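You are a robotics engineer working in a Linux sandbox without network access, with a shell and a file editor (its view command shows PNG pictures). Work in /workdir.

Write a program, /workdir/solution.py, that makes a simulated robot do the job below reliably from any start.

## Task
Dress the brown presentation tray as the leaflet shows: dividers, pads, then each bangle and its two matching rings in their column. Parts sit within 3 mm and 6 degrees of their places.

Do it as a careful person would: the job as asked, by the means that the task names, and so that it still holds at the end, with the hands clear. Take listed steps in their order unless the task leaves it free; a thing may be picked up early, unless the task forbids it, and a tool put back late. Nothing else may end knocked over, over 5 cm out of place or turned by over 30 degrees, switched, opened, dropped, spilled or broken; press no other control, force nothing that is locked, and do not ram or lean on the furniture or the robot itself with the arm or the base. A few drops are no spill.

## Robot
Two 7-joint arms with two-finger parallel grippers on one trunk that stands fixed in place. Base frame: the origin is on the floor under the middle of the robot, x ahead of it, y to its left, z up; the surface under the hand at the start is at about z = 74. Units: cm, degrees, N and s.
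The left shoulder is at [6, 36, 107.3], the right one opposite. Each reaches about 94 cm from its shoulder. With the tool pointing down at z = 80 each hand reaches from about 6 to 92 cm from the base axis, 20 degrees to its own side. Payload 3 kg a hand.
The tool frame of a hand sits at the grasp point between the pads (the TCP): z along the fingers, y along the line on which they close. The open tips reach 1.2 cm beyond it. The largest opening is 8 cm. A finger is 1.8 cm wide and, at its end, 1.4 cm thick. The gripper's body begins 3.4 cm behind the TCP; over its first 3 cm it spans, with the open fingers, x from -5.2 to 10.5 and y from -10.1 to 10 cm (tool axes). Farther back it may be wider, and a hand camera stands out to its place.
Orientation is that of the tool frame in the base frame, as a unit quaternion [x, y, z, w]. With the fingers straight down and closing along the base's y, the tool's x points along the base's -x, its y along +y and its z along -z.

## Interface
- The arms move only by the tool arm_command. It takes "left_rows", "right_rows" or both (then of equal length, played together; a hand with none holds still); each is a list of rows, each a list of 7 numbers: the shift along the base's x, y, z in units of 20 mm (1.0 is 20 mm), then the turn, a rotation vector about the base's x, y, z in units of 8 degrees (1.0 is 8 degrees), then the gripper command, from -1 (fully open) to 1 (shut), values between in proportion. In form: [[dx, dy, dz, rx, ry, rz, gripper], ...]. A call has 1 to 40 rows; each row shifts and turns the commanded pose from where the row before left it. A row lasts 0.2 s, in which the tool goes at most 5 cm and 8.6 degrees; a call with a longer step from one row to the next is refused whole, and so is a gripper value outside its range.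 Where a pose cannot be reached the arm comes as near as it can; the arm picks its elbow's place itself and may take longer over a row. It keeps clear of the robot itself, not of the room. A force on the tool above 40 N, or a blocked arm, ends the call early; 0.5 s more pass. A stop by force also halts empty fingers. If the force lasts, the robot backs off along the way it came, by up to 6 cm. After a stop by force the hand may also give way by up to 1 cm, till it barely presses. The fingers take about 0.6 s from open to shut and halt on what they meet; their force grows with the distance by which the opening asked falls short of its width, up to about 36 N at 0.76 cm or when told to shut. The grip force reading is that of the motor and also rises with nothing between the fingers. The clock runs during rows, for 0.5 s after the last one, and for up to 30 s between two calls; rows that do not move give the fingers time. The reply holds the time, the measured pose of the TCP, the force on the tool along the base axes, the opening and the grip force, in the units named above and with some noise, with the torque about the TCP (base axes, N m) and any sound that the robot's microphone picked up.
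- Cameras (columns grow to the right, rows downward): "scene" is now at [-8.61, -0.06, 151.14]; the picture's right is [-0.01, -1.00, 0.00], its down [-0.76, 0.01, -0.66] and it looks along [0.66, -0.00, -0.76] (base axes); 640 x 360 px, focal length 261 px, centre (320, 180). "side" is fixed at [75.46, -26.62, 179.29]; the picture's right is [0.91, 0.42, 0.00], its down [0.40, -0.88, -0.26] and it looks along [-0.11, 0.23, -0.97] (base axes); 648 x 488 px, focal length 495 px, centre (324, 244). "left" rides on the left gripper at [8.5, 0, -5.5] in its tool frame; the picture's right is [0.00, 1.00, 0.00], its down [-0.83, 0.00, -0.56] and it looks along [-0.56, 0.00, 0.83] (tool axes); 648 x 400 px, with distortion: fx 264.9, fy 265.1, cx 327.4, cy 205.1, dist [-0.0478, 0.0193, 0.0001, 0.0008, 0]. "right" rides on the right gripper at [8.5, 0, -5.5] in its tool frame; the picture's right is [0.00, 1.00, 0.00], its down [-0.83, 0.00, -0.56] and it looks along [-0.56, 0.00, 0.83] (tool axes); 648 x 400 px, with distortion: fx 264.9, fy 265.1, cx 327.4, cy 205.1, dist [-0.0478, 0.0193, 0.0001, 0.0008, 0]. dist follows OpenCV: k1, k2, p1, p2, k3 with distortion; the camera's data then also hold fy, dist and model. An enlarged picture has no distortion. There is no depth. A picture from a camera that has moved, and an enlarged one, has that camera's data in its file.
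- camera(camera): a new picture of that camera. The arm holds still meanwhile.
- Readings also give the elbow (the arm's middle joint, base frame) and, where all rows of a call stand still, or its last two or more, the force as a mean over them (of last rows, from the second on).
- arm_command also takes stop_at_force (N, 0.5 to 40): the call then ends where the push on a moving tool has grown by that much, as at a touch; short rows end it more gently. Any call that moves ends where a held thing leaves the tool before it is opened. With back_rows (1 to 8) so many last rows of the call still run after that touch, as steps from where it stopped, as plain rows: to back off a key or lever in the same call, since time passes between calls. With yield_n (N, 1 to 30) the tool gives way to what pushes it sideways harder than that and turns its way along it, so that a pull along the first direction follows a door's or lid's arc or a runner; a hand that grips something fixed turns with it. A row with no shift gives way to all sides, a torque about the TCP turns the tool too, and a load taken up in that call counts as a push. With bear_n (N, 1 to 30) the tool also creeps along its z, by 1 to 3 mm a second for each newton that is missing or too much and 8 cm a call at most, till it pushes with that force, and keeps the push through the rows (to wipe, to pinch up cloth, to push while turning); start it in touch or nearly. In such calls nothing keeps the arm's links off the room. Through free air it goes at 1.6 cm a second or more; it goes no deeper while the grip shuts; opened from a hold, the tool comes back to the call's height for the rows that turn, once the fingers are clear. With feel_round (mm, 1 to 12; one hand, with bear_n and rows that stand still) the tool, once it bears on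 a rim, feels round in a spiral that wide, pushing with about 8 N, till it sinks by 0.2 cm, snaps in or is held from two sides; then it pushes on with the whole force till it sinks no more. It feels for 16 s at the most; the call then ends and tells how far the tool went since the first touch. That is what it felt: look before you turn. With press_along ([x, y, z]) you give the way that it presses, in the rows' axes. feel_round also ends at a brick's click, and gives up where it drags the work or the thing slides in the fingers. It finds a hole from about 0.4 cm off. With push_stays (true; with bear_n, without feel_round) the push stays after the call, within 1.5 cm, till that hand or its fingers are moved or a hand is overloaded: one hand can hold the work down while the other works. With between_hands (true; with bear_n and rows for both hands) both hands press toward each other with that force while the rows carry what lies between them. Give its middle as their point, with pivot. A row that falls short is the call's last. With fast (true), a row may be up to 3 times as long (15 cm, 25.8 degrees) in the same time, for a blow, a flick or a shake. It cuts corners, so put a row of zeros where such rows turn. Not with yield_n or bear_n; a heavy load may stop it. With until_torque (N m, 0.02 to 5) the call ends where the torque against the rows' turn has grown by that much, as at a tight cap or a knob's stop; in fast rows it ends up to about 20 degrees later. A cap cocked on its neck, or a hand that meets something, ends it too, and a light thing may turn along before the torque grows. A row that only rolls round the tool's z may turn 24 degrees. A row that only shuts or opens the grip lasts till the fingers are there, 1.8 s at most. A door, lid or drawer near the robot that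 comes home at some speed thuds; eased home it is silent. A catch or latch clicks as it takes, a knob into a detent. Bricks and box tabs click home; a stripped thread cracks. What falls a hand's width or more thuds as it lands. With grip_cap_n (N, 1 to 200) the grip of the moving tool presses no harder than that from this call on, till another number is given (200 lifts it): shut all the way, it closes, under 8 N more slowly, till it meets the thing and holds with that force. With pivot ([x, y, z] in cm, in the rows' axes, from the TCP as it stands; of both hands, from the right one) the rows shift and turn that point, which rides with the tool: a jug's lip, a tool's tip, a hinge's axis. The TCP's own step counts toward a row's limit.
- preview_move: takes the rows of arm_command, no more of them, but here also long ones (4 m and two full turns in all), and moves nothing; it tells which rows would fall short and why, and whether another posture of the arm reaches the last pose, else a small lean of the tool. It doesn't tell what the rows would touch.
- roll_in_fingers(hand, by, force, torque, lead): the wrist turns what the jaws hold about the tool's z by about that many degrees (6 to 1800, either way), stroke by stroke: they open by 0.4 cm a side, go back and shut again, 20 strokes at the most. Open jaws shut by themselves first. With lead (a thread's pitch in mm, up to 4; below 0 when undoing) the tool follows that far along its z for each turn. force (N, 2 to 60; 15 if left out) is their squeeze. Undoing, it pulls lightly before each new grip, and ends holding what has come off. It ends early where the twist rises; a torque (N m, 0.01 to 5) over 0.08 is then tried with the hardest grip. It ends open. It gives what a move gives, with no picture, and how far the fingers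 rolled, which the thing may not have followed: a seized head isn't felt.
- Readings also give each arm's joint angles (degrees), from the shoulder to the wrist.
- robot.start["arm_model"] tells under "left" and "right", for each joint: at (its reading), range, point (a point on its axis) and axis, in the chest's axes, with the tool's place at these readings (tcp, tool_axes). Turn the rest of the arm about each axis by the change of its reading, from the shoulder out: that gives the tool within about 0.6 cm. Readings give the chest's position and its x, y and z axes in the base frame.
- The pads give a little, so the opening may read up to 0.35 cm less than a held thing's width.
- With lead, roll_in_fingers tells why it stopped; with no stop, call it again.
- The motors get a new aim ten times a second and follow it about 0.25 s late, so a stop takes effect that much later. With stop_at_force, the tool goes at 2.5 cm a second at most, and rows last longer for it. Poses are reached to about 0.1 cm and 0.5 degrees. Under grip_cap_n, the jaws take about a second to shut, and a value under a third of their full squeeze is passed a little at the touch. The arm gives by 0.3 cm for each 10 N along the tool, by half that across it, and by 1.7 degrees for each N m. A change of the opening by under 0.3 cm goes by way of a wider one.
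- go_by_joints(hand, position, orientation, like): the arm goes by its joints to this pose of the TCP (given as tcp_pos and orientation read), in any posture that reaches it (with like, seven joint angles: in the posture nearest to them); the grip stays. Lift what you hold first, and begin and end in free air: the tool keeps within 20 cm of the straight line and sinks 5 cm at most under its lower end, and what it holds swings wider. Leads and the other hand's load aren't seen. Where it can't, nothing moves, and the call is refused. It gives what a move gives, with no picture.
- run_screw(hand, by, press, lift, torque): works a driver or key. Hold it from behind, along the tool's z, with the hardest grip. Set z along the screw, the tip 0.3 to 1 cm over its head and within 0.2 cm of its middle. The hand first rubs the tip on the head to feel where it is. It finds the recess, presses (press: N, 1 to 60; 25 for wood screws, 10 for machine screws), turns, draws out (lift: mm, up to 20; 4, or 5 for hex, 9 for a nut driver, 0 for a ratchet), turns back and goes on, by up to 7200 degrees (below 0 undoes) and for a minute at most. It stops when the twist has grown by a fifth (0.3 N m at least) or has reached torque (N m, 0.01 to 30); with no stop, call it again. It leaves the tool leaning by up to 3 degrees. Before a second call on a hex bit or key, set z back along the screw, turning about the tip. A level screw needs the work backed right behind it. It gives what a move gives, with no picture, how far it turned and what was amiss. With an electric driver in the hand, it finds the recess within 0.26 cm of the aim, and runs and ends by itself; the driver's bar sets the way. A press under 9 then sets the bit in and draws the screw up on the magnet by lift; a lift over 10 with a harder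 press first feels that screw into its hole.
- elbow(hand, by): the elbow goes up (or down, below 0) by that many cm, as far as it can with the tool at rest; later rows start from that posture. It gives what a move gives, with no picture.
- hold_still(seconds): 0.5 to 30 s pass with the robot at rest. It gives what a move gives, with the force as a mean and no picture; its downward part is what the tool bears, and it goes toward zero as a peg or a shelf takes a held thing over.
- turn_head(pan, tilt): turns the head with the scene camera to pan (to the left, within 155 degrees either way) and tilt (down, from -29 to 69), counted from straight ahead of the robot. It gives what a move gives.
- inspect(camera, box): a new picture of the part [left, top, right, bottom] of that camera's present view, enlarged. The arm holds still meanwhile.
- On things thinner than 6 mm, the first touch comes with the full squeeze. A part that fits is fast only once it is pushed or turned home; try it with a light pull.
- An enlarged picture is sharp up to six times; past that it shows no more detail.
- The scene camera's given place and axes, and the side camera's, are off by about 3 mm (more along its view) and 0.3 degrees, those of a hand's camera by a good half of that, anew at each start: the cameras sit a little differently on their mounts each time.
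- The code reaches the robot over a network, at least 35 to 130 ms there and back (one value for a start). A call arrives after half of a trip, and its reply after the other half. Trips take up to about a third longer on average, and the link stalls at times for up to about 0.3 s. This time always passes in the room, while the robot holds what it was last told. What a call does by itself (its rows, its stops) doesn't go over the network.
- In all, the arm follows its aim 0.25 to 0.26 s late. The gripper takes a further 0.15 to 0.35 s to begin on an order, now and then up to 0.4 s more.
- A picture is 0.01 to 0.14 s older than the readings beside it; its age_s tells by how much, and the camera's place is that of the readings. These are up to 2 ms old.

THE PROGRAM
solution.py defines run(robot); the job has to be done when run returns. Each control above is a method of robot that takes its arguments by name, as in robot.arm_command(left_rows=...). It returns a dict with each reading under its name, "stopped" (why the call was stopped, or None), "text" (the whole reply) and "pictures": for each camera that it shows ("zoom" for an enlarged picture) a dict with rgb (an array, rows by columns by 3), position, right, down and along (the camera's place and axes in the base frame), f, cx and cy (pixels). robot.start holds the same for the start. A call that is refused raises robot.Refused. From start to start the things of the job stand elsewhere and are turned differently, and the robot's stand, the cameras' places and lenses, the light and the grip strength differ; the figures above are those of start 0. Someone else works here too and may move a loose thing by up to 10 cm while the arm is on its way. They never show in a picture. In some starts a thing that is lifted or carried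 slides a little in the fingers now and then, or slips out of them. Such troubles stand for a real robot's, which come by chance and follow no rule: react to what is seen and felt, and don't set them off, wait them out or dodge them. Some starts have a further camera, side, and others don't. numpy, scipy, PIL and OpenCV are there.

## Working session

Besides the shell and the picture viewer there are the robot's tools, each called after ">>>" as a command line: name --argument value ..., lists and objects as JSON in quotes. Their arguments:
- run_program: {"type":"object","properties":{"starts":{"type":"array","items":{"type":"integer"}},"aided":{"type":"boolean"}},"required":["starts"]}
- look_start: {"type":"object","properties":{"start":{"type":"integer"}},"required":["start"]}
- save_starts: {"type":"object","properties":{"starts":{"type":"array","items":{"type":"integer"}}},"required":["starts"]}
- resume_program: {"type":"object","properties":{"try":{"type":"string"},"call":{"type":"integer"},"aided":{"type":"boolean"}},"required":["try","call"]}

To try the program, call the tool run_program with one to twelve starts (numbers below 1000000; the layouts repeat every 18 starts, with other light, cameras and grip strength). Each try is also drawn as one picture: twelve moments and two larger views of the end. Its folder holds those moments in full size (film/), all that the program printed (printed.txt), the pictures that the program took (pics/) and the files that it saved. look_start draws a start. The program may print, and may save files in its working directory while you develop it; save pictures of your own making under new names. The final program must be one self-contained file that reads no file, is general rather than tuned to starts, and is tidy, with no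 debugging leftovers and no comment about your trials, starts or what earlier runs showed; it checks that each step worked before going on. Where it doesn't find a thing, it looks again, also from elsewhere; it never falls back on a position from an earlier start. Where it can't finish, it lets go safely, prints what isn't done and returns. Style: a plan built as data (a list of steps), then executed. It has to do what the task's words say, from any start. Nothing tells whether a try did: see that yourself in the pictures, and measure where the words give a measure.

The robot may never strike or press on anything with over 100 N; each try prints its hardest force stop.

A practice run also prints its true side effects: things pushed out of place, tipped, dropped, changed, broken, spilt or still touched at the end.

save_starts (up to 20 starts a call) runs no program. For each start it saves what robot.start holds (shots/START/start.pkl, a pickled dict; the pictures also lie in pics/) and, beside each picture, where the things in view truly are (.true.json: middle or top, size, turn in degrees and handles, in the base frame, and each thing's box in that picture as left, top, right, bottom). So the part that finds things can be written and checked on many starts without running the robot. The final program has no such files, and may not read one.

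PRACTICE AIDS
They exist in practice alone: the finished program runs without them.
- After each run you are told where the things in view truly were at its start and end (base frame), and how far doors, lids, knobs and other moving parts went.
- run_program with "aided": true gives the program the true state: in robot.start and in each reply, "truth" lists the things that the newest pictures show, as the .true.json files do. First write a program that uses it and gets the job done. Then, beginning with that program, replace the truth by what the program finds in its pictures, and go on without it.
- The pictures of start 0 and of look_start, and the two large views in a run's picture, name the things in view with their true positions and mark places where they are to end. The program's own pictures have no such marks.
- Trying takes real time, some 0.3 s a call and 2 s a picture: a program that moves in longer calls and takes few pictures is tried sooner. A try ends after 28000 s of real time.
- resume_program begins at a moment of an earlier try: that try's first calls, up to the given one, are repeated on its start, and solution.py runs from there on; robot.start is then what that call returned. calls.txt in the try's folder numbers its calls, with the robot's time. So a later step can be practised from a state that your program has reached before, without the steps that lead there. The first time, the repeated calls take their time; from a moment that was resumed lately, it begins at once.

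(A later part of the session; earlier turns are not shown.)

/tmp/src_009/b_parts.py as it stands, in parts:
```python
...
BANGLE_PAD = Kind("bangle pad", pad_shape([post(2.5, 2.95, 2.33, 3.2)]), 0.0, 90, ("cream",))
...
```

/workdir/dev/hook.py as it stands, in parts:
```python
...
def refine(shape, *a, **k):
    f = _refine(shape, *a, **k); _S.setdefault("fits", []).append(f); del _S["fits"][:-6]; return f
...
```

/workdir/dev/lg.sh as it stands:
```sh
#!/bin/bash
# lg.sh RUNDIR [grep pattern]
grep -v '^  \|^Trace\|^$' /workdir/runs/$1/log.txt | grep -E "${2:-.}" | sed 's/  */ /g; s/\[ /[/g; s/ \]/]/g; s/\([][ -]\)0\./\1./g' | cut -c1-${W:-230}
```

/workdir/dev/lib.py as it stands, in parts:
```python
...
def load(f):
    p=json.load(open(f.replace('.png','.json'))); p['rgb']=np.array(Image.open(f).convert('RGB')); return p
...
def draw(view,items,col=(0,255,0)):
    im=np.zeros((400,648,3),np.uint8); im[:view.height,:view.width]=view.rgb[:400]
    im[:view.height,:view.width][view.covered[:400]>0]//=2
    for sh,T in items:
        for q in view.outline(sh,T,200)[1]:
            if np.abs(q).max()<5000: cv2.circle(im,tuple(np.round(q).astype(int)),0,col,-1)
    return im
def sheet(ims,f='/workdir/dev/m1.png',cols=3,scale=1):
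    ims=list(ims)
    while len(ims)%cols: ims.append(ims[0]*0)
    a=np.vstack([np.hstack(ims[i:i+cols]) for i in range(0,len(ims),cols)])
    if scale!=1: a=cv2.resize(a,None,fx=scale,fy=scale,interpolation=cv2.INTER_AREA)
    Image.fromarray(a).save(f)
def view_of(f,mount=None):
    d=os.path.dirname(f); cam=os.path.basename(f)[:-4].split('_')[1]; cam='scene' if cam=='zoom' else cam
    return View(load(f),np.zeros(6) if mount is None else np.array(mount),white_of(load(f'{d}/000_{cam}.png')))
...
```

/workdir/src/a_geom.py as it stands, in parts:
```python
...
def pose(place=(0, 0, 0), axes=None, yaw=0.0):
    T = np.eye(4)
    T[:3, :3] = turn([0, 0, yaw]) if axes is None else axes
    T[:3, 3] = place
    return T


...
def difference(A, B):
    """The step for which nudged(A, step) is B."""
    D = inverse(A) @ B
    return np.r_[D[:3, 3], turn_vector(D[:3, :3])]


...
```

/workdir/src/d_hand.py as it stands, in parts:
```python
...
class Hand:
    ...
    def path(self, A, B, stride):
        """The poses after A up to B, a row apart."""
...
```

>>> run_program --starts '[0,2,3,5]' --aided true

```text
start 0: the program ran to its end; ended at 452 s after 252 calls; force stops 0; side effects: none; picture: runs/012_start0/film.png
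truly, at the start (base frame, cm): long divider middle [76.9, -27.5, 76.5], turned -90.0 degrees; short divider middle [70.5, -27.5, 76.5], turned -90.0 degrees; short divider middle [73.7, -27.5, 76.5], turned -90.0 degrees; bangle pad middle [46.3, 19.7, 75.6], turned -151.0 degrees; red resin bangle middle [51.2, 6.0, 75.7], turned 93.0 degrees; ring pad middle [54.1, 39.3, 77.0], turned -95.0 degrees; yellow resin ring middle [60.5, -23.5, 76.4], turned -90.0 degrees; yellow resin ring middle [55.5, -18.5, 76.4], turned -90.0 degrees; bangle pad middle [65.0, 18.7, 76.6], turned -90.0 degrees; green resin bangle middle [84.0, 27.2, 74.8], turned -154.0 degrees; ring pad middle [74.3, 38.7, 77.0], turned 79.0 degrees; red resin ring middle [55.5, -28.5, 76.4], turned -90.0 degrees; red resin ring middle [60.5, -18.5, 76.4], turned -90.0 degrees; bangle pad middle [65.0, 37.5, 76.6], turned -90.0 degrees; yellow resin bangle middle [74.0, 17.9, 75.8], turned 69.0 degrees; ring pad middle [56.0, 18.7, 77.0], turned -90.0 degrees
truly, at the end (base frame, cm): long divider middle [67.7, -0.1, 76.7], turned -90.0 degrees; short divider middle [67.7, 3.7, 76.7], turned 180.0 degrees; short divider middle [67.6, -3.8, 76.7], turned 180.0 degrees; bangle pad middle [64.0, 0.0, 77.1], turned 180.0 degrees; red resin bangle middle [71.3, 7.7, 77.3], turned 80.0 degrees; ring pad middle [63.9, -7.6, 77.5], turned -91.0 degrees; yellow resin ring middle [60.5, -23.5, 76.4], turned -90.0 degrees; yellow resin ring middle [55.5, -18.5, 76.4], turned -90.0 degrees; bangle pad middle [71.5, 7.5, 77.1], turned -91.0 degrees; green resin bangle middle [84.0, 27.2, 74.8], turned -154.0 degrees; ring pad middle [71.5, -0.1, 77.5], turned 89.0 degrees; red resin ring middle [55.5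, -28.5, 76.4], turned -90.0 degrees; red resin ring middle [60.5, -18.5, 76.4], turned -90.0 degrees; bangle pad middle [71.3, -7.5, 77.1], turned -90.0 degrees; yellow resin bangle middle [74.0, 17.9, 75.8], turned 69.0 degrees; ring pad middle [64.0, 7.4, 77.5], turned -90.0 degrees
red bangle: it doesn't sit right
red bangle: it isn't where it was
tion.py", line 1351, in do
    self.attempt(step)
    ~~~~~~~~~~~~^^^^^^
  File "solution.py", line 1451, in _attempt
    if _S["troubles"] >= DEV.get("troubles", 99): raise SystemError("dev stop")
                                                  ^^^^^^^^^^^^^^^^^^^^^^^^^^^^^
SystemError: dev stop

start 2: the program ran to its end; ended at 424 s after 235 calls; force stops 0; side effects: none; picture: runs/012_start2/film.png
truly, at the start (base frame, cm): long divider middle [71.9, -22.5, 76.5], turned -90.0 degrees; short divider middle [65.5, -22.5, 76.5], turned -90.0 degrees; short divider middle [68.7, -22.5, 76.5], turned -90.0 degrees; bangle pad middle [41.1, 41.1, 75.6], turned -165.0 degrees; red resin bangle middle [63.9, 22.2, 75.8], turned -2.0 degrees; ring pad middle [56.5, 44.4, 77.0], turned -169.0 degrees; yellow resin ring middle [55.5, -18.5, 76.4], turned -90.0 degrees; yellow resin ring middle [50.5, -13.5, 76.4], turned -90.0 degrees; bangle pad middle [79.4, 37.0, 75.6], turned 108.0 degrees; green resin bangle middle [67.1, 44.6, 75.8], turned 38.0 degrees; ring pad middle [60.0, 33.1, 77.0], turned -90.0 degrees; red resin ring middle [50.5, -23.5, 76.4], turned -90.0 degrees; red resin ring middle [55.5, -13.5, 76.4], turned -90.0 degrees; bangle pad middle [42.2, 26.1, 75.6], turned 176.0 degrees; yellow resin bangle middle [69.3, 33.5, 75.8], turned -90.0 degrees; ring pad middle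 [42.4, 10.1, 76.5], turned -108.0 degrees
truly, at the end (base frame, cm): long divider middle [62.6, 4.9, 76.7], turned -92.0 degrees; short divider middle [62.6, 8.7, 76.7], turned 178.0 degrees; short divider middle [62.5, 1.2, 76.8], turned 178.0 degrees; bangle pad middle [66.1, -2.7, 77.1], turned 178.0 degrees; red resin bangle middle [66.6, 12.4, 77.3], turned 57.0 degrees; ring pad middle [58.7, -2.3, 77.5], turned 88.0 degrees; yellow resin ring middle [55.4, -18.5, 76.4], turned -90.0 degrees; yellow resin ring middle [50.4, -13.5, 76.4], turned -90.0 degrees; bangle pad middle [66.6, 12.4, 77.1], turned -2.0 degrees; green resin bangle middle [67.1, 44.6, 75.8], turned 38.0 degrees; ring pad middle [66.3, 4.9, 77.5], turned -91.0 degrees; red resin ring middle [50.4, -23.5, 76.4], turned -90.0 degrees; red resin ring middle [55.4, -13.5, 76.4], turned -90.0 degrees; bangle pad middle [58.8, 5.1, 77.1], turned 178.0 degrees; yellow resin bangle middle [69.3, 33.5, 75.8], turned -90.0 degrees; ring pad middle [59.1, 12.6, 77.5], turned -92.0 degrees
left bangle pad: it doesn't show clearly
left bangle pad: it doesn't show clearly
tion.py", line 1351, in do
    self.attempt(step)
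    ~~~~~~~~~~~~^^^^^^
  File "solution.py", line 1451, in _attempt
    if _S["troubles"] >= DEV.get("troubles", 99): raise SystemError("dev stop")
                                                  ^^^^^^^^^^^^^^^^^^^^^^^^^^^^^
SystemError: dev stop

start 3: the program ran to its end; ended at 426 s after 204 calls; force stops 0; side effects: none; picture: runs/012_start3/film.png
truly, at the start (base frame, cm): long divider middle [76.9, -27.5, 76.5], turned -90.0 degrees; short divider middle [70.5, -27.5, 76.5], turned -90.0 degrees; short divider middle [73.7, -27.5, 76.5], turned -90.0 degrees; bangle pad middle [53.6, 37.2, 76.6], turned -170.0 degrees; red resin bangle middle [52.7, 14.8, 75.8], turned 28.0 degrees; ring pad middle [46.5, 26.0, 76.0], turned 156.0 degrees; yellow resin ring middle [60.5, -23.5, 76.4], turned -90.0 degrees; yellow resin ring middle [55.5, -18.5, 76.4], turned -90.0 degrees; bangle pad middle [65.0, 18.7, 76.6], turned -90.0 degrees; green resin bangle middle [76.6, 20.5, 75.8], turned -123.0 degrees; ring pad middle [65.0, 28.1, 77.0], turned -90.0 degrees; red resin ring middle [55.5, -28.5, 76.4], turned -90.0 degrees; red resin ring middle [60.5, -18.5, 76.4], turned -90.0 degrees; bangle pad middle [65.0, 37.5, 76.6], turned -90.0 degrees; yellow resin bangle middle [84.4, 35.1, 74.8], turned -7.0 degrees; ring pad middle [47.3, -6.9, 76.5], turned -169.0 degrees
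truly, at the end (base frame, cm): long divider middle [67.5, 0.0, 76.7], turned -90.0 degrees; short divider middle [67.5, 3.7, 76.7], turned 180.0 degrees; short divider middle [67.5, -3.8, 76.7], turned 180.0 degrees; bangle pad middle [71.3, -7.5, 77.1], turned 180.0 degrees; red resin bangle middle [52.7, 14.8, 75.8], turned 28.0 degrees; ring pad middle [46.3, 26.0, 76.0], turned 156.0 degrees; yellow resin ring middle [60.5, -23.5, 76.4], turned -90.0 degrees; yellow resin ring middle [55.5, -18.5, 76.4], turned -90.0 degrees; bangle pad middle [71.3, 7.5, 77.1], turned -90.0 degrees; green resin bangle middle [76.6, 20.5, 75.8], turned -123.0 degrees; ring pad middle [63.8, 7.6, 77.5], turned -90.0 degrees; red resin ring middle [55.5, -28.5, 76.4], turned -90.0 degrees; red resin ring middle [60.5, -18.5, 76.4], turned -90.0 degrees; bangle pad middle [63.8, 0.0, 77.1], turned -90.0 degrees; yellow resin bangle middle [84.4, 35.1, 74.8], turned -7.0 degrees; ring pad middle [71.3, 0.0, 77.5], turned -90.0 degrees
middle ring pad: the right arm fell short
middle ring pad: it isn't where it was
tion.py", line 1351, in do
    self.attempt(step)
    ~~~~~~~~~~~~^^^^^^
  File "solution.py", line 1451, in _attempt
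    if _S["troubles"] >= DEV.get("troubles", 99): raise SystemError("dev stop")
                                                  ^^^^^^^^^^^^^^^^^^^^^^^^^^^^^
SystemError: dev stop

start 5: the program ran to its end; ended at 559 s after 282 calls; force stops 0; side effects: none; picture: runs/012_start5/film.png
truly, at the start (base frame, cm): long divider middle [71.9, -22.5, 76.5], turned -90.0 degrees; short divider middle [65.5, -22.5, 76.5], turned -90.0 degrees; short divider middle [68.7, -22.5, 76.5], turned -90.0 degrees; bangle pad middle [79.5, 35.6, 75.6], turned 114.0 degrees; red resin bangle middle [69.3, 24.5, 75.8], turned -90.0 degrees; ring pad middle [47.8, 12.9, 77.0], turned -54.0 degrees; yellow resin ring middle [55.5, -18.5, 76.4], turned -90.0 degrees; yellow resin ring middle [50.5, -13.5, 76.4], turned -90.0 degrees; bangle pad middle [54.4, 24.5, 76.6], turned 95.0 degrees; green resin bangle middle [48.9, 43.2, 75.8], turned -97.0 degrees; ring pad middle [60.0, 33.1, 77.0], turned -90.0 degrees; red resin ring middle [50.5, -23.5, 76.4], turned -90.0 degrees; red resin ring middle [55.5, -13.5, 76.4], turned -90.0 degrees; bangle pad middle [60.0, 42.5, 76.6], turned -90.0 degrees; yellow resin bangle middle [77.2, 45.7, 75.3], turned -92.0 degrees; ring pad middle [41.8, 30.2, 76.0], turned 163.0 degrees
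truly, at the end (base frame, cm): long divider middle [62.7, 5.5, 76.7], turned -92.0 degrees; short divider middle [62.8, 9.3, 76.7], turned 178.0 degrees; short divider middle [62.6, 1.8, 76.7], turned 178.0 degrees; bangle pad middle [59.0, 5.6, 77.1], turned 88.0 degrees; red resin bangle middle [66.6, 12.9, 77.3], turned -2.0 degrees; ring pad middle [59.2, 13.1, 77.5], turned -92.0 degrees; yellow resin ring middle [55.5, -18.5, 76.4], turned -90.0 degrees; yellow resin ring middle [50.5, -13.5, 76.4], turned -90.0 degrees; bangle pad middle [66.7, 12.9, 77.1], turned 88.0 degrees; green resin bangle middle [66.1, -2.1, 77.3], turned -99.0 degrees; ring pad middle [66.5, 5.4, 77.5], turned -92.0 degrees; red resin ring middle [50.5, -23.5, 76.4], turned -90.0 degrees; red resin ring middle [55.5, -13.5, 76.4], turned -90.0 degrees; bangle pad middle [66.3, -2.1, 77.1], turned -92.0 degrees; yellow resin bangle middle [58.8, 5.6, 77.3], turned -154.0 degrees; ring pad middle [58.8, -1.9, 77.5], turned 88.0 degrees
green bangle: it doesn't sit right
green bangle: it isn't where it was
tion.py", line 1351, in do
    self.attempt(step)
    ~~~~~~~~~~~~^^^^^^
  File "solution.py", line 1451, in _attempt
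    if _S["troubles"] >= DEV.get("troubles", 99): raise SystemError("dev stop")
                                                  ^^^^^^^^^^^^^^^^^^^^^^^^^^^^^
SystemError: dev stop
```

```bash
cd /workdir/dev; W=200 ./lg.sh 012_start0 'STEP|choose|took|held|feel|pressed|in_place|TROU|STOP|SOUND|sight None|survey|preview' | grep -v 'feel False' | sed -n '22,200p'
```

```text
[93 169s] in_place right short divider True [-.03 -.01 .01 .04 .07 .02] q .86 est-true [-.07 -.08 .06]
[93 169s] STEP left bangle pad cpu 41
[95 175s] choose left cost 3.6/0.0 pick [65.24 18.69 77.6] yaw -44.8 tilt .6 put [71.2 7.38 78.41] yaw -45.0 tilt .0 
[102 187s] took w 4.72 err [.06 -. -.04 .09 .18 .11] f [.2 .1 .8]
[104 190s] held [-.06 -.03 -.02 .69 1.76 -.01] w 4.72 [.76, .67, .67] est-true [-.07 -.02 -.04]
[106 195s] feel True off [.02 .01 .41] f [-.3 . -.5] m [.01 -.02 -.01]
[106 195s] pressed True off [.02 .01 .01] [.2 -.04 .17] f [-.3 . -.5] m [.01 -.02 -.01]
[110 199s] in_place left bangle pad True [.04 .03 -.04 .17 -.06 .03] q .95 est-true [-.02 .07 .04]
[110 199s] STEP middle bangle pad cpu 45
[111 199s] choose left cost 3.6/0.0 pick [46.51 19.76 76.47] yaw -106.7 tilt .8 put [63.77 .11 78.45] yaw -134.7 tilt .0 
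[118 212s] took w 4.72 err [.06 .11 .09 -.25 -.21 .02] f [-.8 .4 -.2]
[120 216s] held [.01 -.06 -.03 -.55 1.53 .09] w 4.72 [.86, .63, .64] est-true [-.08 .05 -.01]
[122 221s] feel True off [.02 -.01 .3] f [.3 .2 1.5] m [-.05 -.01 -.02]
[122 221s] pressed True off [.02 -.01 -.1] [.29 -.22 -.01] f [.3 .2 1.5] m [-.05 -.01 -.02]
[126 225s] in_place middle bangle pad True [-.02 .03 -.09 1.69 -.57 .2] q .82 est-true [-.16 -.02 -.02]
[126 225s] STEP right bangle pad cpu 48
[127 225s] choose left cost 4.2/0.0 pick [65.23 37.58 77.68] yaw -44.8 tilt .2 put [71.32 -7.37 78.42] yaw -44.7 tilt .0 
[132 232s] choose left cost 4.0/0.0 pick [65.03 37.44 77.75] yaw -44.8 tilt .2 put [71.32 -7.37 78.42] yaw -44.7 tilt .0 
[135 235s] choose left cost 3.9/0.0 pick [65.11 27.73 77.81] yaw -45.6 tilt 1.4 put [71.32 -7.37 78.42] yaw -44.7 tilt .0 
[142 248s] took w 4.69 err [. .15 .09 .11 .35 .08] f [. .3 -.4]
[144 253s] held [.01 .02 -.12 .12 1.58 .22] w 4.69 [.82, .74, .73] est-true [-.01 .04 .02]
[146 259s] pressed True off [.02 -.03 -.05] [.68 -.07 .25] f [-1.1 -.9 3.8] m [.12 -.07 .02]
[150 263s] in_place right bangle pad True [-.01 . -.05 .17 .68 -.02] q .93 est-true [-.08 .02 .02]
[150 263s] STEP left ring pad cpu 56
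[151 263s] choose left cost .5/0.0 pick [56.07 20.41 77.6] yaw -89.3 tilt 1.4 put [63.67 9.5 78.23] yaw -89.9 tilt .0 
[158 275s] took w 1.41 err [-.04 -.08 .13 -.02 -.03 -.12] f [-.4 .5 -.7]
[160 278s] held [-.07 .02 -.21 3.4 .73 .25] w 1.41 [.82, .51, .54] est-true [-.05 -. -.12]
[162 284s] feel True off [-.02 -.11 .41] f [-.5 .7 .1] m [.03 . .]
[162 284s] pressed True off [-.02 -.11 .01] [.17 .22 .05] f [-.5 .7 .1] m [.03 . .]
[166 288s] in_place left ring pad True [-.06 -.16 -.1 -.44 1.05 .78] q .62 est-true [-.11 -.03 -.04]
[166 288s] STEP middle ring pad cpu 59
[167 288s] choose left cost .6/0.0 pick [74.25 37. 77.46] yaw -100.6 tilt .4 put [71.24 -1.56 78.22] yaw -89.8 tilt .0 
[174 299s] took w 1.41 err [.03 -.1 .07 -.11 .13 -.12] f [-.3 -.1 1.]
[176 304s] held [.03 -.04 -.05 .39 .2 -.33] w 1.41 [.79, .69, .69] est-true [-.06 .02 .]
[178 309s] feel True off [.08 -.03 .33] f [-.8 .1 .2] m [-.05 .01 .03]
[178 309s] pressed True off [.08 -.03 -.07] [-.03 .18 -.01] f [-.8 .1 .2] m [-.05 .01 .03]
[182 313s] in_place middle ring pad True [.07 .04 -.05 .83 .02 .18] q .43 est-true [-.13 .06 .04]
[182 313s] STEP right ring pad cpu 61
[183 313s] choose left cost .8/0.0 pick [54.22 37.64 77.38] yaw -94.6 tilt .2 put [63.72 -9.07 78.25] yaw -89.9 tilt .0 
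[190 325s] took w 1.41 err [-.03 .12 .14 .04 -.02 .04] f [-.5 -.8 .8]
[192 331s] held [.08 . -.1 .22 -.27 .09] w 1.41 [.87, .75, .75] est-true [-.06 .05 -.01]
[194 337s] feel True off [.11 -.12 .36] f [-.5 .8 -.4] m [-.04 .03 .04]
[194 337s] pressed True off [.11 -.12 -.04] [-.02 .02 -.11] f [-.5 .8 -.4] m [-.04 .03 .04]
[198 341s] in_place right ring pad True [.16 -.05 -.04 .42 -1.26 -1.14] q .55 est-true [-.08 .05 .03]
[198 341s] STEP red bangle cpu 63
[199 341s] choose left cost 1.9/0.0 pick [50.71 6.11 76.35] yaw -135.0 tilt 15.1 put [71.16 7.73 79.28] yaw -149.8 tilt .0 
[205 355s] feel True off [.04 -.05 .02] f [. .5 .4] m [.02 -.02 -.03]
[206 357s] took w 6.5 err [.01 .07 -.01 -.35 -.08 -.02] f [.7 -.3 -.2]
[208 361s] held [-.02 -.04 .01 -.96 -1.44 -.] w 6.5 [.76, .59, .59] est-true [. . .03]
[210 365s] feel True off [.09 -.01 1.26] f [-.2 . 1.3] m [-.03 -.04 .04]
[214 369s] in_place red bangle False [-.25 .17 -.12 -1.3 -1.44 -.] q .70 est-true [-.1 -.05 -.07]
[214 369s] TROUBLE it doesn't sit right
[214 369s] STEP red bangle cpu 69
[215 369s] choose left cost 8.6/0.0 pick [71.18 7.67 77.98] yaw -90.4 tilt 1.9 put [71.46 7.48 79.3] yaw -90.4 tilt .1 
[217 383s] sight None
[217 383s] TROUBLE it isn't where it was
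[217 383s] STEP red bangle cpu 83
[224 389s] survey 8 yb 74,18 .75; gb 84,27 .64
[238 419s] survey 8 yb 74,18 .75; gb 84,27 .64
[252 452s] survey 8 yb 74,18 .75; gb 84,27 .64
[252 452s] TROUBLE it isn't to be seen
```

```bash
cd /workdir/dev; for s in 2 3 5; do echo == $s; W=200 ./lg.sh 012_start$s 'feel:|in_place|TROU|STOP|SOUND|sight None|survey|preview|RELAY' | sed 's/est-true//' ; done
```

```text
== 2
[10 5s] survey 18 rb 64,22 .71; cb 42,26 .69; cr 43,10 .67; ps 66,-23 .74; ps 69,-23 .70; yr 51,-14 .72; yr 56,-19 .69; rr 56,-14 .58; yb 70,34 .76; gb 67,45 .73; cr 60,33 .68; cb 80,37 .58; cb 41,41 
[55 102s] in_place long divider True [-.02 .03 . -.03 -.01 -.08] q .82  [-.03 .01 -.01]
[69 132s] feel: ['irst touch: [-.15, .19, -1.12]'] True
[70 145s] feel: ['first touch: [.02, -.08, -.7]'] True
[76 153s] in_place left short divider True [.02 -.02 -.08 -.02 -.08 -.01] q .82  [-.05 .11 -.12]
[90 184s] feel: ['first touch: [-.04, .16, -1.8]'] True
[96 193s] in_place right short divider True [.03 .04 -.04 .05 -.17 .04] q .86  [-.1 .1 -.06]
[111 215s] TROUBLE it doesn't show clearly
[123 236s] TROUBLE it doesn't show clearly
[139 263s] in_place left bangle pad True [.01 .01 -.15 2.4 -2.51 -.03] q .81  [-.07 -.03 -.12]
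[155 290s] in_place middle bangle pad True [.07 -.03 -.1 -.05 .61 -.06] q .93  [.07 .1 -.08]
[171 318s] in_place right bangle pad True [.07 -.11 -.1 .23 .28 .05] q .96  [.09 .07 -.05]
[187 342s] in_place left ring pad True [.14 -.05 -.07 -.52 -1.31 .36] q .74  [.07 .03 -.04]
[203 366s] in_place middle ring pad True [.02 .02 -.05 -.16 -.35 .68] q .60  [.04 .13 -.02]
[219 394s] in_place right ring pad True [.1 .08 -.09 .31 -.95 .04] q .71  [.04 .07 -.06]
[235 424s] in_place red bangle False [.19 .02 -.18 -.54 .01 .] q .69  [.14 .04 -.19]
[235 424s] TROUBLE it doesn't sit right
== 3
[10 5s] survey 18 gb 77,20 .73; cb 65,19 .64; cr 48,-7 .73; rb 53,15 .70; ps 74,-28 .76; ps 71,-28 .75; yr 61,-24 .60; yr 56,-19 .58; cb 65,37 .74; cr 65,28 .70; yb 85,35 .68; cr 47,26 .72; cb 54,37 .
[55 102s] in_place long divider True [.02 -.01 -.02 -.23 . -.03] q .76  [-.07 -.04 -.]
[69 130s] feel: ['rst touch: [-.07, -.06, -.56]'] True
[70 135s] feel: ['first touch: [-.03, .17, -1.8]'] True
[76 144s] in_place left short divider True [-.01 .02 -.02 .09 .02 .23] q .78  [-.04 -.04 -.02]
[90 176s] feel: ['irst touch: [-.31, -.1, -1.07]'] True
[96 184s] in_place right short divider True [.02 .04 -.02 .09 .11 .04] q .81  [-.06 -.02 -.01]
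[113 216s] in_place left bangle pad True [-.07 -.14 -.16 1.82 -2.95 -.37] q .81  [-.14 -.06 -.03]
[129 245s] in_place middle bangle pad True [-.02 -.06 -.05 -.44 .25 .35] q .83  [-.06 .04 .06]
[145 274s] in_place right bangle pad True [.01 -.08 -.05 -.11 .73 .03] q .92  [-.06 .03 .08]
[158 312s] feel: ['first touch: [.11, .08, -.11]'] False
[162 318s] in_place left ring pad True [.13 .04 -.01 -.28 -1.17 -.38] q .70  [-.06 .07 .1]
[176 347s] feel: ['irst touch: [-.15, -.02, -1.6]'] True
[177 365s] feel: ['irst touch: [-.05, .09, -.15]'] False
[179 368s] TROUBLE the right arm fell short
[187 383s] sight None
[187 383s] TROUBLE it isn't where it was
[204 426s] TROUBLE the left arm fell short
== 5
[10 5s] survey 18 rb 70,25 .69; cb 55,25 .74; cr 48,13 .62; ps 66,-23 .77; ps 69,-23 .71; yr 51,-14 .66; yr 56,-19 .62; cb 60,43 .82; yb 78,46 .71; cr 60,33 .67; cb 80,36 .64; gb 49,43 .64; cr 42,30 .
[50 98s] feel: ['irst touch: [-.34, .17, -.91]'] True
[56 106s] in_place long divider True [-.06 -. .04 -.21 -.08 .04] q .75  [-.02 -.03 -.05]
[70 135s] feel: ['first touch: [-.03, .0, -.78]'] True
[71 145s] feel: ['irst touch: [-.04, .14, -.56]'] True
[77 154s] in_place left short divider True [.03 -.01 -.05 .08 -.17 -.01] q .83  [.08 -.08 -.1]
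[91 183s] feel: ['first touch: [.07, .02, -1.79]'] True
[97 192s] in_place right short divider True [.05 .02 -.03 .11 -.05 -.1] q .77  [-. -.04 -.09]
[114 223s] in_place left bangle pad True [.02 .01 -.04 .19 -.14 -.02] q .97  [-.06 -.07 .11]
[130 253s] in_place middle bangle pad True [.04 -.01 -.06 .42 .63 .04] q .95  [-.08 -.07 .07]
[146 282s] in_place right bangle pad True [.01 -.03 -.04 .08 .46 .02] q .94  [-.08 -.09 .07]
[162 305s] in_place left ring pad True [.12 -.04 .01 -.9 -1.74 -.66] q .63  [-.02 -.06 .17]
[175 343s] feel: ['first touch: [.11, .11, -.24]'] False
[179 348s] in_place middle ring pad True [.1 .12 -.03 .02 -.76 .28] q .63  [-.09 -.12 .09]
[195 374s] in_place right ring pad True [.15 .05 -.03 .76 -1.39 -.07] q .75  [-.07 -.06 .11]
[211 403s] in_place red bangle True [.01 -.08 -.15 -.39 .53 -.] q .64  [.07 -.08 -.07]
[227 433s] in_place yellow bangle True [-.17 -.02 .09 1. .1 -.] q .76  [-.07 -.04 .18]
[243 461s] in_place green bangle False [-.02 -.06 -.26 -.79 1.98 .] q .62  [.03 -.1 -.16]
[243 461s] TROUBLE it doesn't sit right
[247 485s] sight None
[247 485s] TROUBLE it isn't where it was
[254 492s] survey 6 
[268 524s] survey 6 
[282 559s] survey 6 
[282 559s] TROUBLE it isn't to be seen
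```

```bash
cd /workdir/dev; W=170 ./lg.sh 012_start0 '\] tray ' | tail -16; echo; W=200 ./lg.sh 012_start3 | sed -n '/STEP middle ring pad/,$p' | head -24; echo; W=200 ./lg.sh 012_start2 | sed -n '/STEP left bangle pad/,$p' | head -16
```

```text
[4 5s] tray [67.41 .15 75.49] yaw -.2 tilt .0 mat [65.3 -.22 73.99] yaw .0 tilt .0 leaflet [84.06 .41 74.1] yaw -1.8 tilt 23.7

[162 318s] STEP middle ring pad cpu 53
[163 323s] parked left [-6.61 33.13 137.11]
[164 323s] choose right cost .9/0.0 pick [45.82 -7.43 76.35] yaw 11.1 tilt 8.7 put [71.01 -1.99 78.28] yaw 89.2 tilt .0 
[166 327s] sight [47.62 -6.89 74.37] yaw 101.3 tilt 8.9 q .62 moved [-.34 .09 .42] est-true [.02 -.09 -.11]
[168 329s] near [47.64 -6.89 74.36] yaw 100.6 tilt 9.2 [.62, .66] est-true [.01 -.05 -.12]
[170 334s] feel False off [.09 -.05 -.13] f [. -.7 -.4] m [.01 -.02 -.05]
[171 335s] took w 1.47 err [.06 -.07 -.13 .02 -.21 .11] f [-.8 .2 .8]
[173 339s] tray [67.29 -.23 75.46] yaw -.8 tilt .0 [.87] .42
[173 339s] held [.01 .32 -.11 8.47 3.02 -3.08] w 1.47 [.87, .55, .56] est-true [-.07 -.04 -.36]
[175 343s] feel True off [.05 .06 2.33] f [-.1 .1 -1.2] m [.01 -.01 -.04]
[176 347s] feel: ['irst touch: [-.15, -.02, -1.6]'] True
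[177 365s] feel: ['irst touch: [-.05, .09, -.15]'] False
[177 365s] pressed True off [-.06 .09 .19] [-3.72 -4.16 -2.52] f [-.1 -4.2 8.4] m [-.16 .09 .11]
[179 368s] TROUBLE the right arm fell short
[179 368s] STEP middle ring pad cpu 56
[180 368s] choose right cost .7/0.0 pick [70.95 -1.99 78.34] yaw 85.9 tilt 5.2 put [71.01 -2.08 78.16] yaw 89.2 tilt .0 
[182 370s] sight [71.06 -.12 76.54] yaw -1.6 tilt 10.0 q .45 moved [-.16 -.11 .75] est-true [-.15 -.46 1.05]
[185 380s] choose right cost .7/0.0 pick [71.13 -2.35 78.9] yaw 88.4 tilt 10.0 put [71.01 -2.08 78.16] yaw 89.2 tilt .0 
[187 383s] sight None
[187 383s] TROUBLE it isn't where it was
[187 383s] STEP middle ring pad cpu 75
[189 398s] parked right [-5.79 -28.69 136.75]
[190 398s] choose left cost .7/0.0 pick [44.84 26.63 76.44] yaw -23.8 tilt .9 put [71.07 1.52 78.16] yaw -90.8 tilt .0 
[192 402s] sight [46.48 25.99 73.94] yaw 66.3 tilt .6 q .64 moved [.01 .13 .19] est-true [-.04 -.01 -.02]

[96 193s] STEP left bangle pad cpu 40
[97 199s] parked right [-6.17 -29.79 137.11]
[98 199s] choose left cost 3.2/0.0 pick [42.04 26.22 76.79] yaw -49.2 tilt 1.1 put [66.33 12.34 78.32] yaw -46.0 tilt .1 
[100 202s] sight [42.41 26.06 74.65] yaw 86.6 tilt 14.4 q .50 moved [.32 -.12 .76] est-true [-.14 .18 .64]
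[101 202s] choose left cost 3.2/0.0 pick [41.79 26.44 77.46] yaw -48.4 tilt 14.4 put [66.33 12.34 78.32] yaw -46.0 tilt .1 
[103 206s] sight [42.26 26.16 73.9] yaw 86.4 tilt .4 q .54 moved [-.15 .09 -.75] est-true [.05 .06 -.06]
[104 206s] choose left cost 3.2/0.0 pick [42.24 26.15 76.8] yaw -48.6 tilt .4 put [66.33 12.34 78.32] yaw -46.0 tilt .1 
[106 209s] sight [42.46 25.93 73.86] yaw 86.8 tilt 9.1 q .55 moved [.2 -.22 -.04] est-true [.1 .03 -.12]
[109 212s] choose left cost 3.2/0.0 pick [42.17 26.28 76.73] yaw -48.2 tilt 9.1 put [66.33 12.34 78.32] yaw -46.0 tilt .1 
[111 215s] sight [36.38 22.66 73.8] yaw -2.4 tilt .6 q .55 moved [-6.08 -3.27 -.06] est-true [.09 -.02 -.16]
[111 215s] TROUBLE it doesn't show clearly
[111 215s] STEP left bangle pad cpu 52
[112 215s] choose left cost 6.5/3.2 pick [79.63 37.36 76.5] yaw -26.6 tilt 15.1 put [66.21 12.46 78.29] yaw -46.0 tilt 16.0 
[114 225s] sight [79.39 37.69 74.22] yaw 22.8 tilt 17.4 q .46 moved [-.36 .37 .6] est-true [-.18 .23 .19]
[115 225s] choose left cost 6.7/3.2 pick [78.94 36.95 76.97] yaw -24.6 tilt 23.0 put [66.21 12.46 78.29] yaw -46.0 tilt 16.0 
[117 230s] sight [79.54 37.05 73.86] yaw 17.7 tilt .7 q .60 moved [.15 -.64 -.36] est-true [.12 .06 -.1]
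```

```bash
cd /workdir/dev; sed -i "s/^grep -v '^  /grep -v '^  /" lg.sh; grep ' tray \[' ../runs/012_start0/log.txt | tail -14 | cut -c1-120; cat > pics.py <<'E'
import re,glob,os
def pics(run):
    """call number -> picture file, for camera/inspect calls"""
    d=f'/workdir/runs/{run}/'
    calls=[l.split() for l in open(d+'calls.txt')]
    ns=[int(c[0]) for c in calls if c[3] in ('camera','inspect')]
    fs=[f for f in sorted(glob.glob(d+'pics/*.png'),key=lambda f:int(os.path.basename(f).split('_')[0])) if not os.path.basename(f).startswith('000')]
    return dict(zip(ns,fs))
E
echo 'from pics import pics' >> lib.py; python - <<'E'
from lib import *
P=pics('012_start2'); print(len(P),{k:os.path.basename(v) for k,v in P.items() if 98<k<125})
st=pickle.load(open('/workdir/runs/012_start2/state_96.pkl','rb')); m=st['hands'][0]['mount']
ims=[]
for k in (100,103,106,108,114,117):
    v=view_of(P[k],m); T=pose([42.2,26.1,74],yaw=176) if k<110 else pose([79.4,37,74],yaw=108)
    f=refine(BANGLE_PAD.shape,T,[v],(.15,.15,.15,1,1,1)); print(k,f.quality,difference(T,f.pose))
    ims.append(draw(v,[(BANGLE_PAD.shape,f.pose)]))
sheet(ims,scale=.8)
E
```

```text
[104 190s]     tray [67.48 -0.01 75.52] yaw 0.3 tilt 0.0 [0.76] 0.55
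[110 199s]     tray [67.52  0.13 75.54] yaw 0.3 tilt 0.0 [0.78] 0.76
[120 216s]     tray [67.54  0.14 75.53] yaw 0.3 tilt 0.1 [0.86] 0.45
[126 225s]     tray [67.53  0.12 75.53] yaw 0.3 tilt 0.0 [0.87] 0.62
[144 253s]     tray [67.49  0.08 75.55] yaw 0.3 tilt 0.0 [0.82] 0.32
[150 263s]     tray [67.44  0.21 75.53] yaw 0.1 tilt 0.0 [0.82] 0.48
[160 278s]     tray [67.46  0.24 75.52] yaw 0.1 tilt 0.0 [0.82] 0.45
[166 288s]     tray [67.49  0.23 75.52] yaw 0.2 tilt 0.0 [0.78] 0.72
[176 304s]     tray [67.46  0.24 75.57] yaw 0.2 tilt 0.0 [0.79] 0.33
[182 313s]     tray [67.45  0.23 75.55] yaw 0.1 tilt 0.0 [0.76] 0.51
[192 331s]     tray [67.42  0.24 75.53] yaw 0.0 tilt 0.0 [0.87] 0.25
[198 341s]     tray [67.43  0.23 75.53] yaw 0.2 tilt 0.0 [0.86] 0.46
[208 361s]     tray [67.51  0.23 75.56] yaw 0.1 tilt 0.0 [0.76] 0.47
[214 369s]     tray [67.66  0.   75.54] yaw -0.4 tilt 0.1 [0.71] 0.7
71 {100: '124_left.png', 103: '127_left.png', 106: '130_left.png', 108: '133_left.png', 111: '136_left.png', 114: '140_left.png', 117: '143_left.png', 120: '146_left.png', 123: '149_left.png'}
100 0.55004263825725 [-0.05 -0.06 -0.09 -0.19 -0.09  0.23]
103 0.547047064745544 [-0.05 -0.06 -0.09 -0.09  0.29  0.3 ]
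106 0.545513772691075 [-0.06 -0.08 -0.1   0.02 -0.13  0.16]
108 0.0786178561613391 [ 0.07  0.01 -0.07  0.41  0.3   0.57]
114 0.561257159669342 [ 0.03 -0.07 -0.08 -0.   -0.18  0.05]
117 0.61748000269364 [ 0.03 -0.12 -0.12 -0.23 -0.18 -0.18]
```

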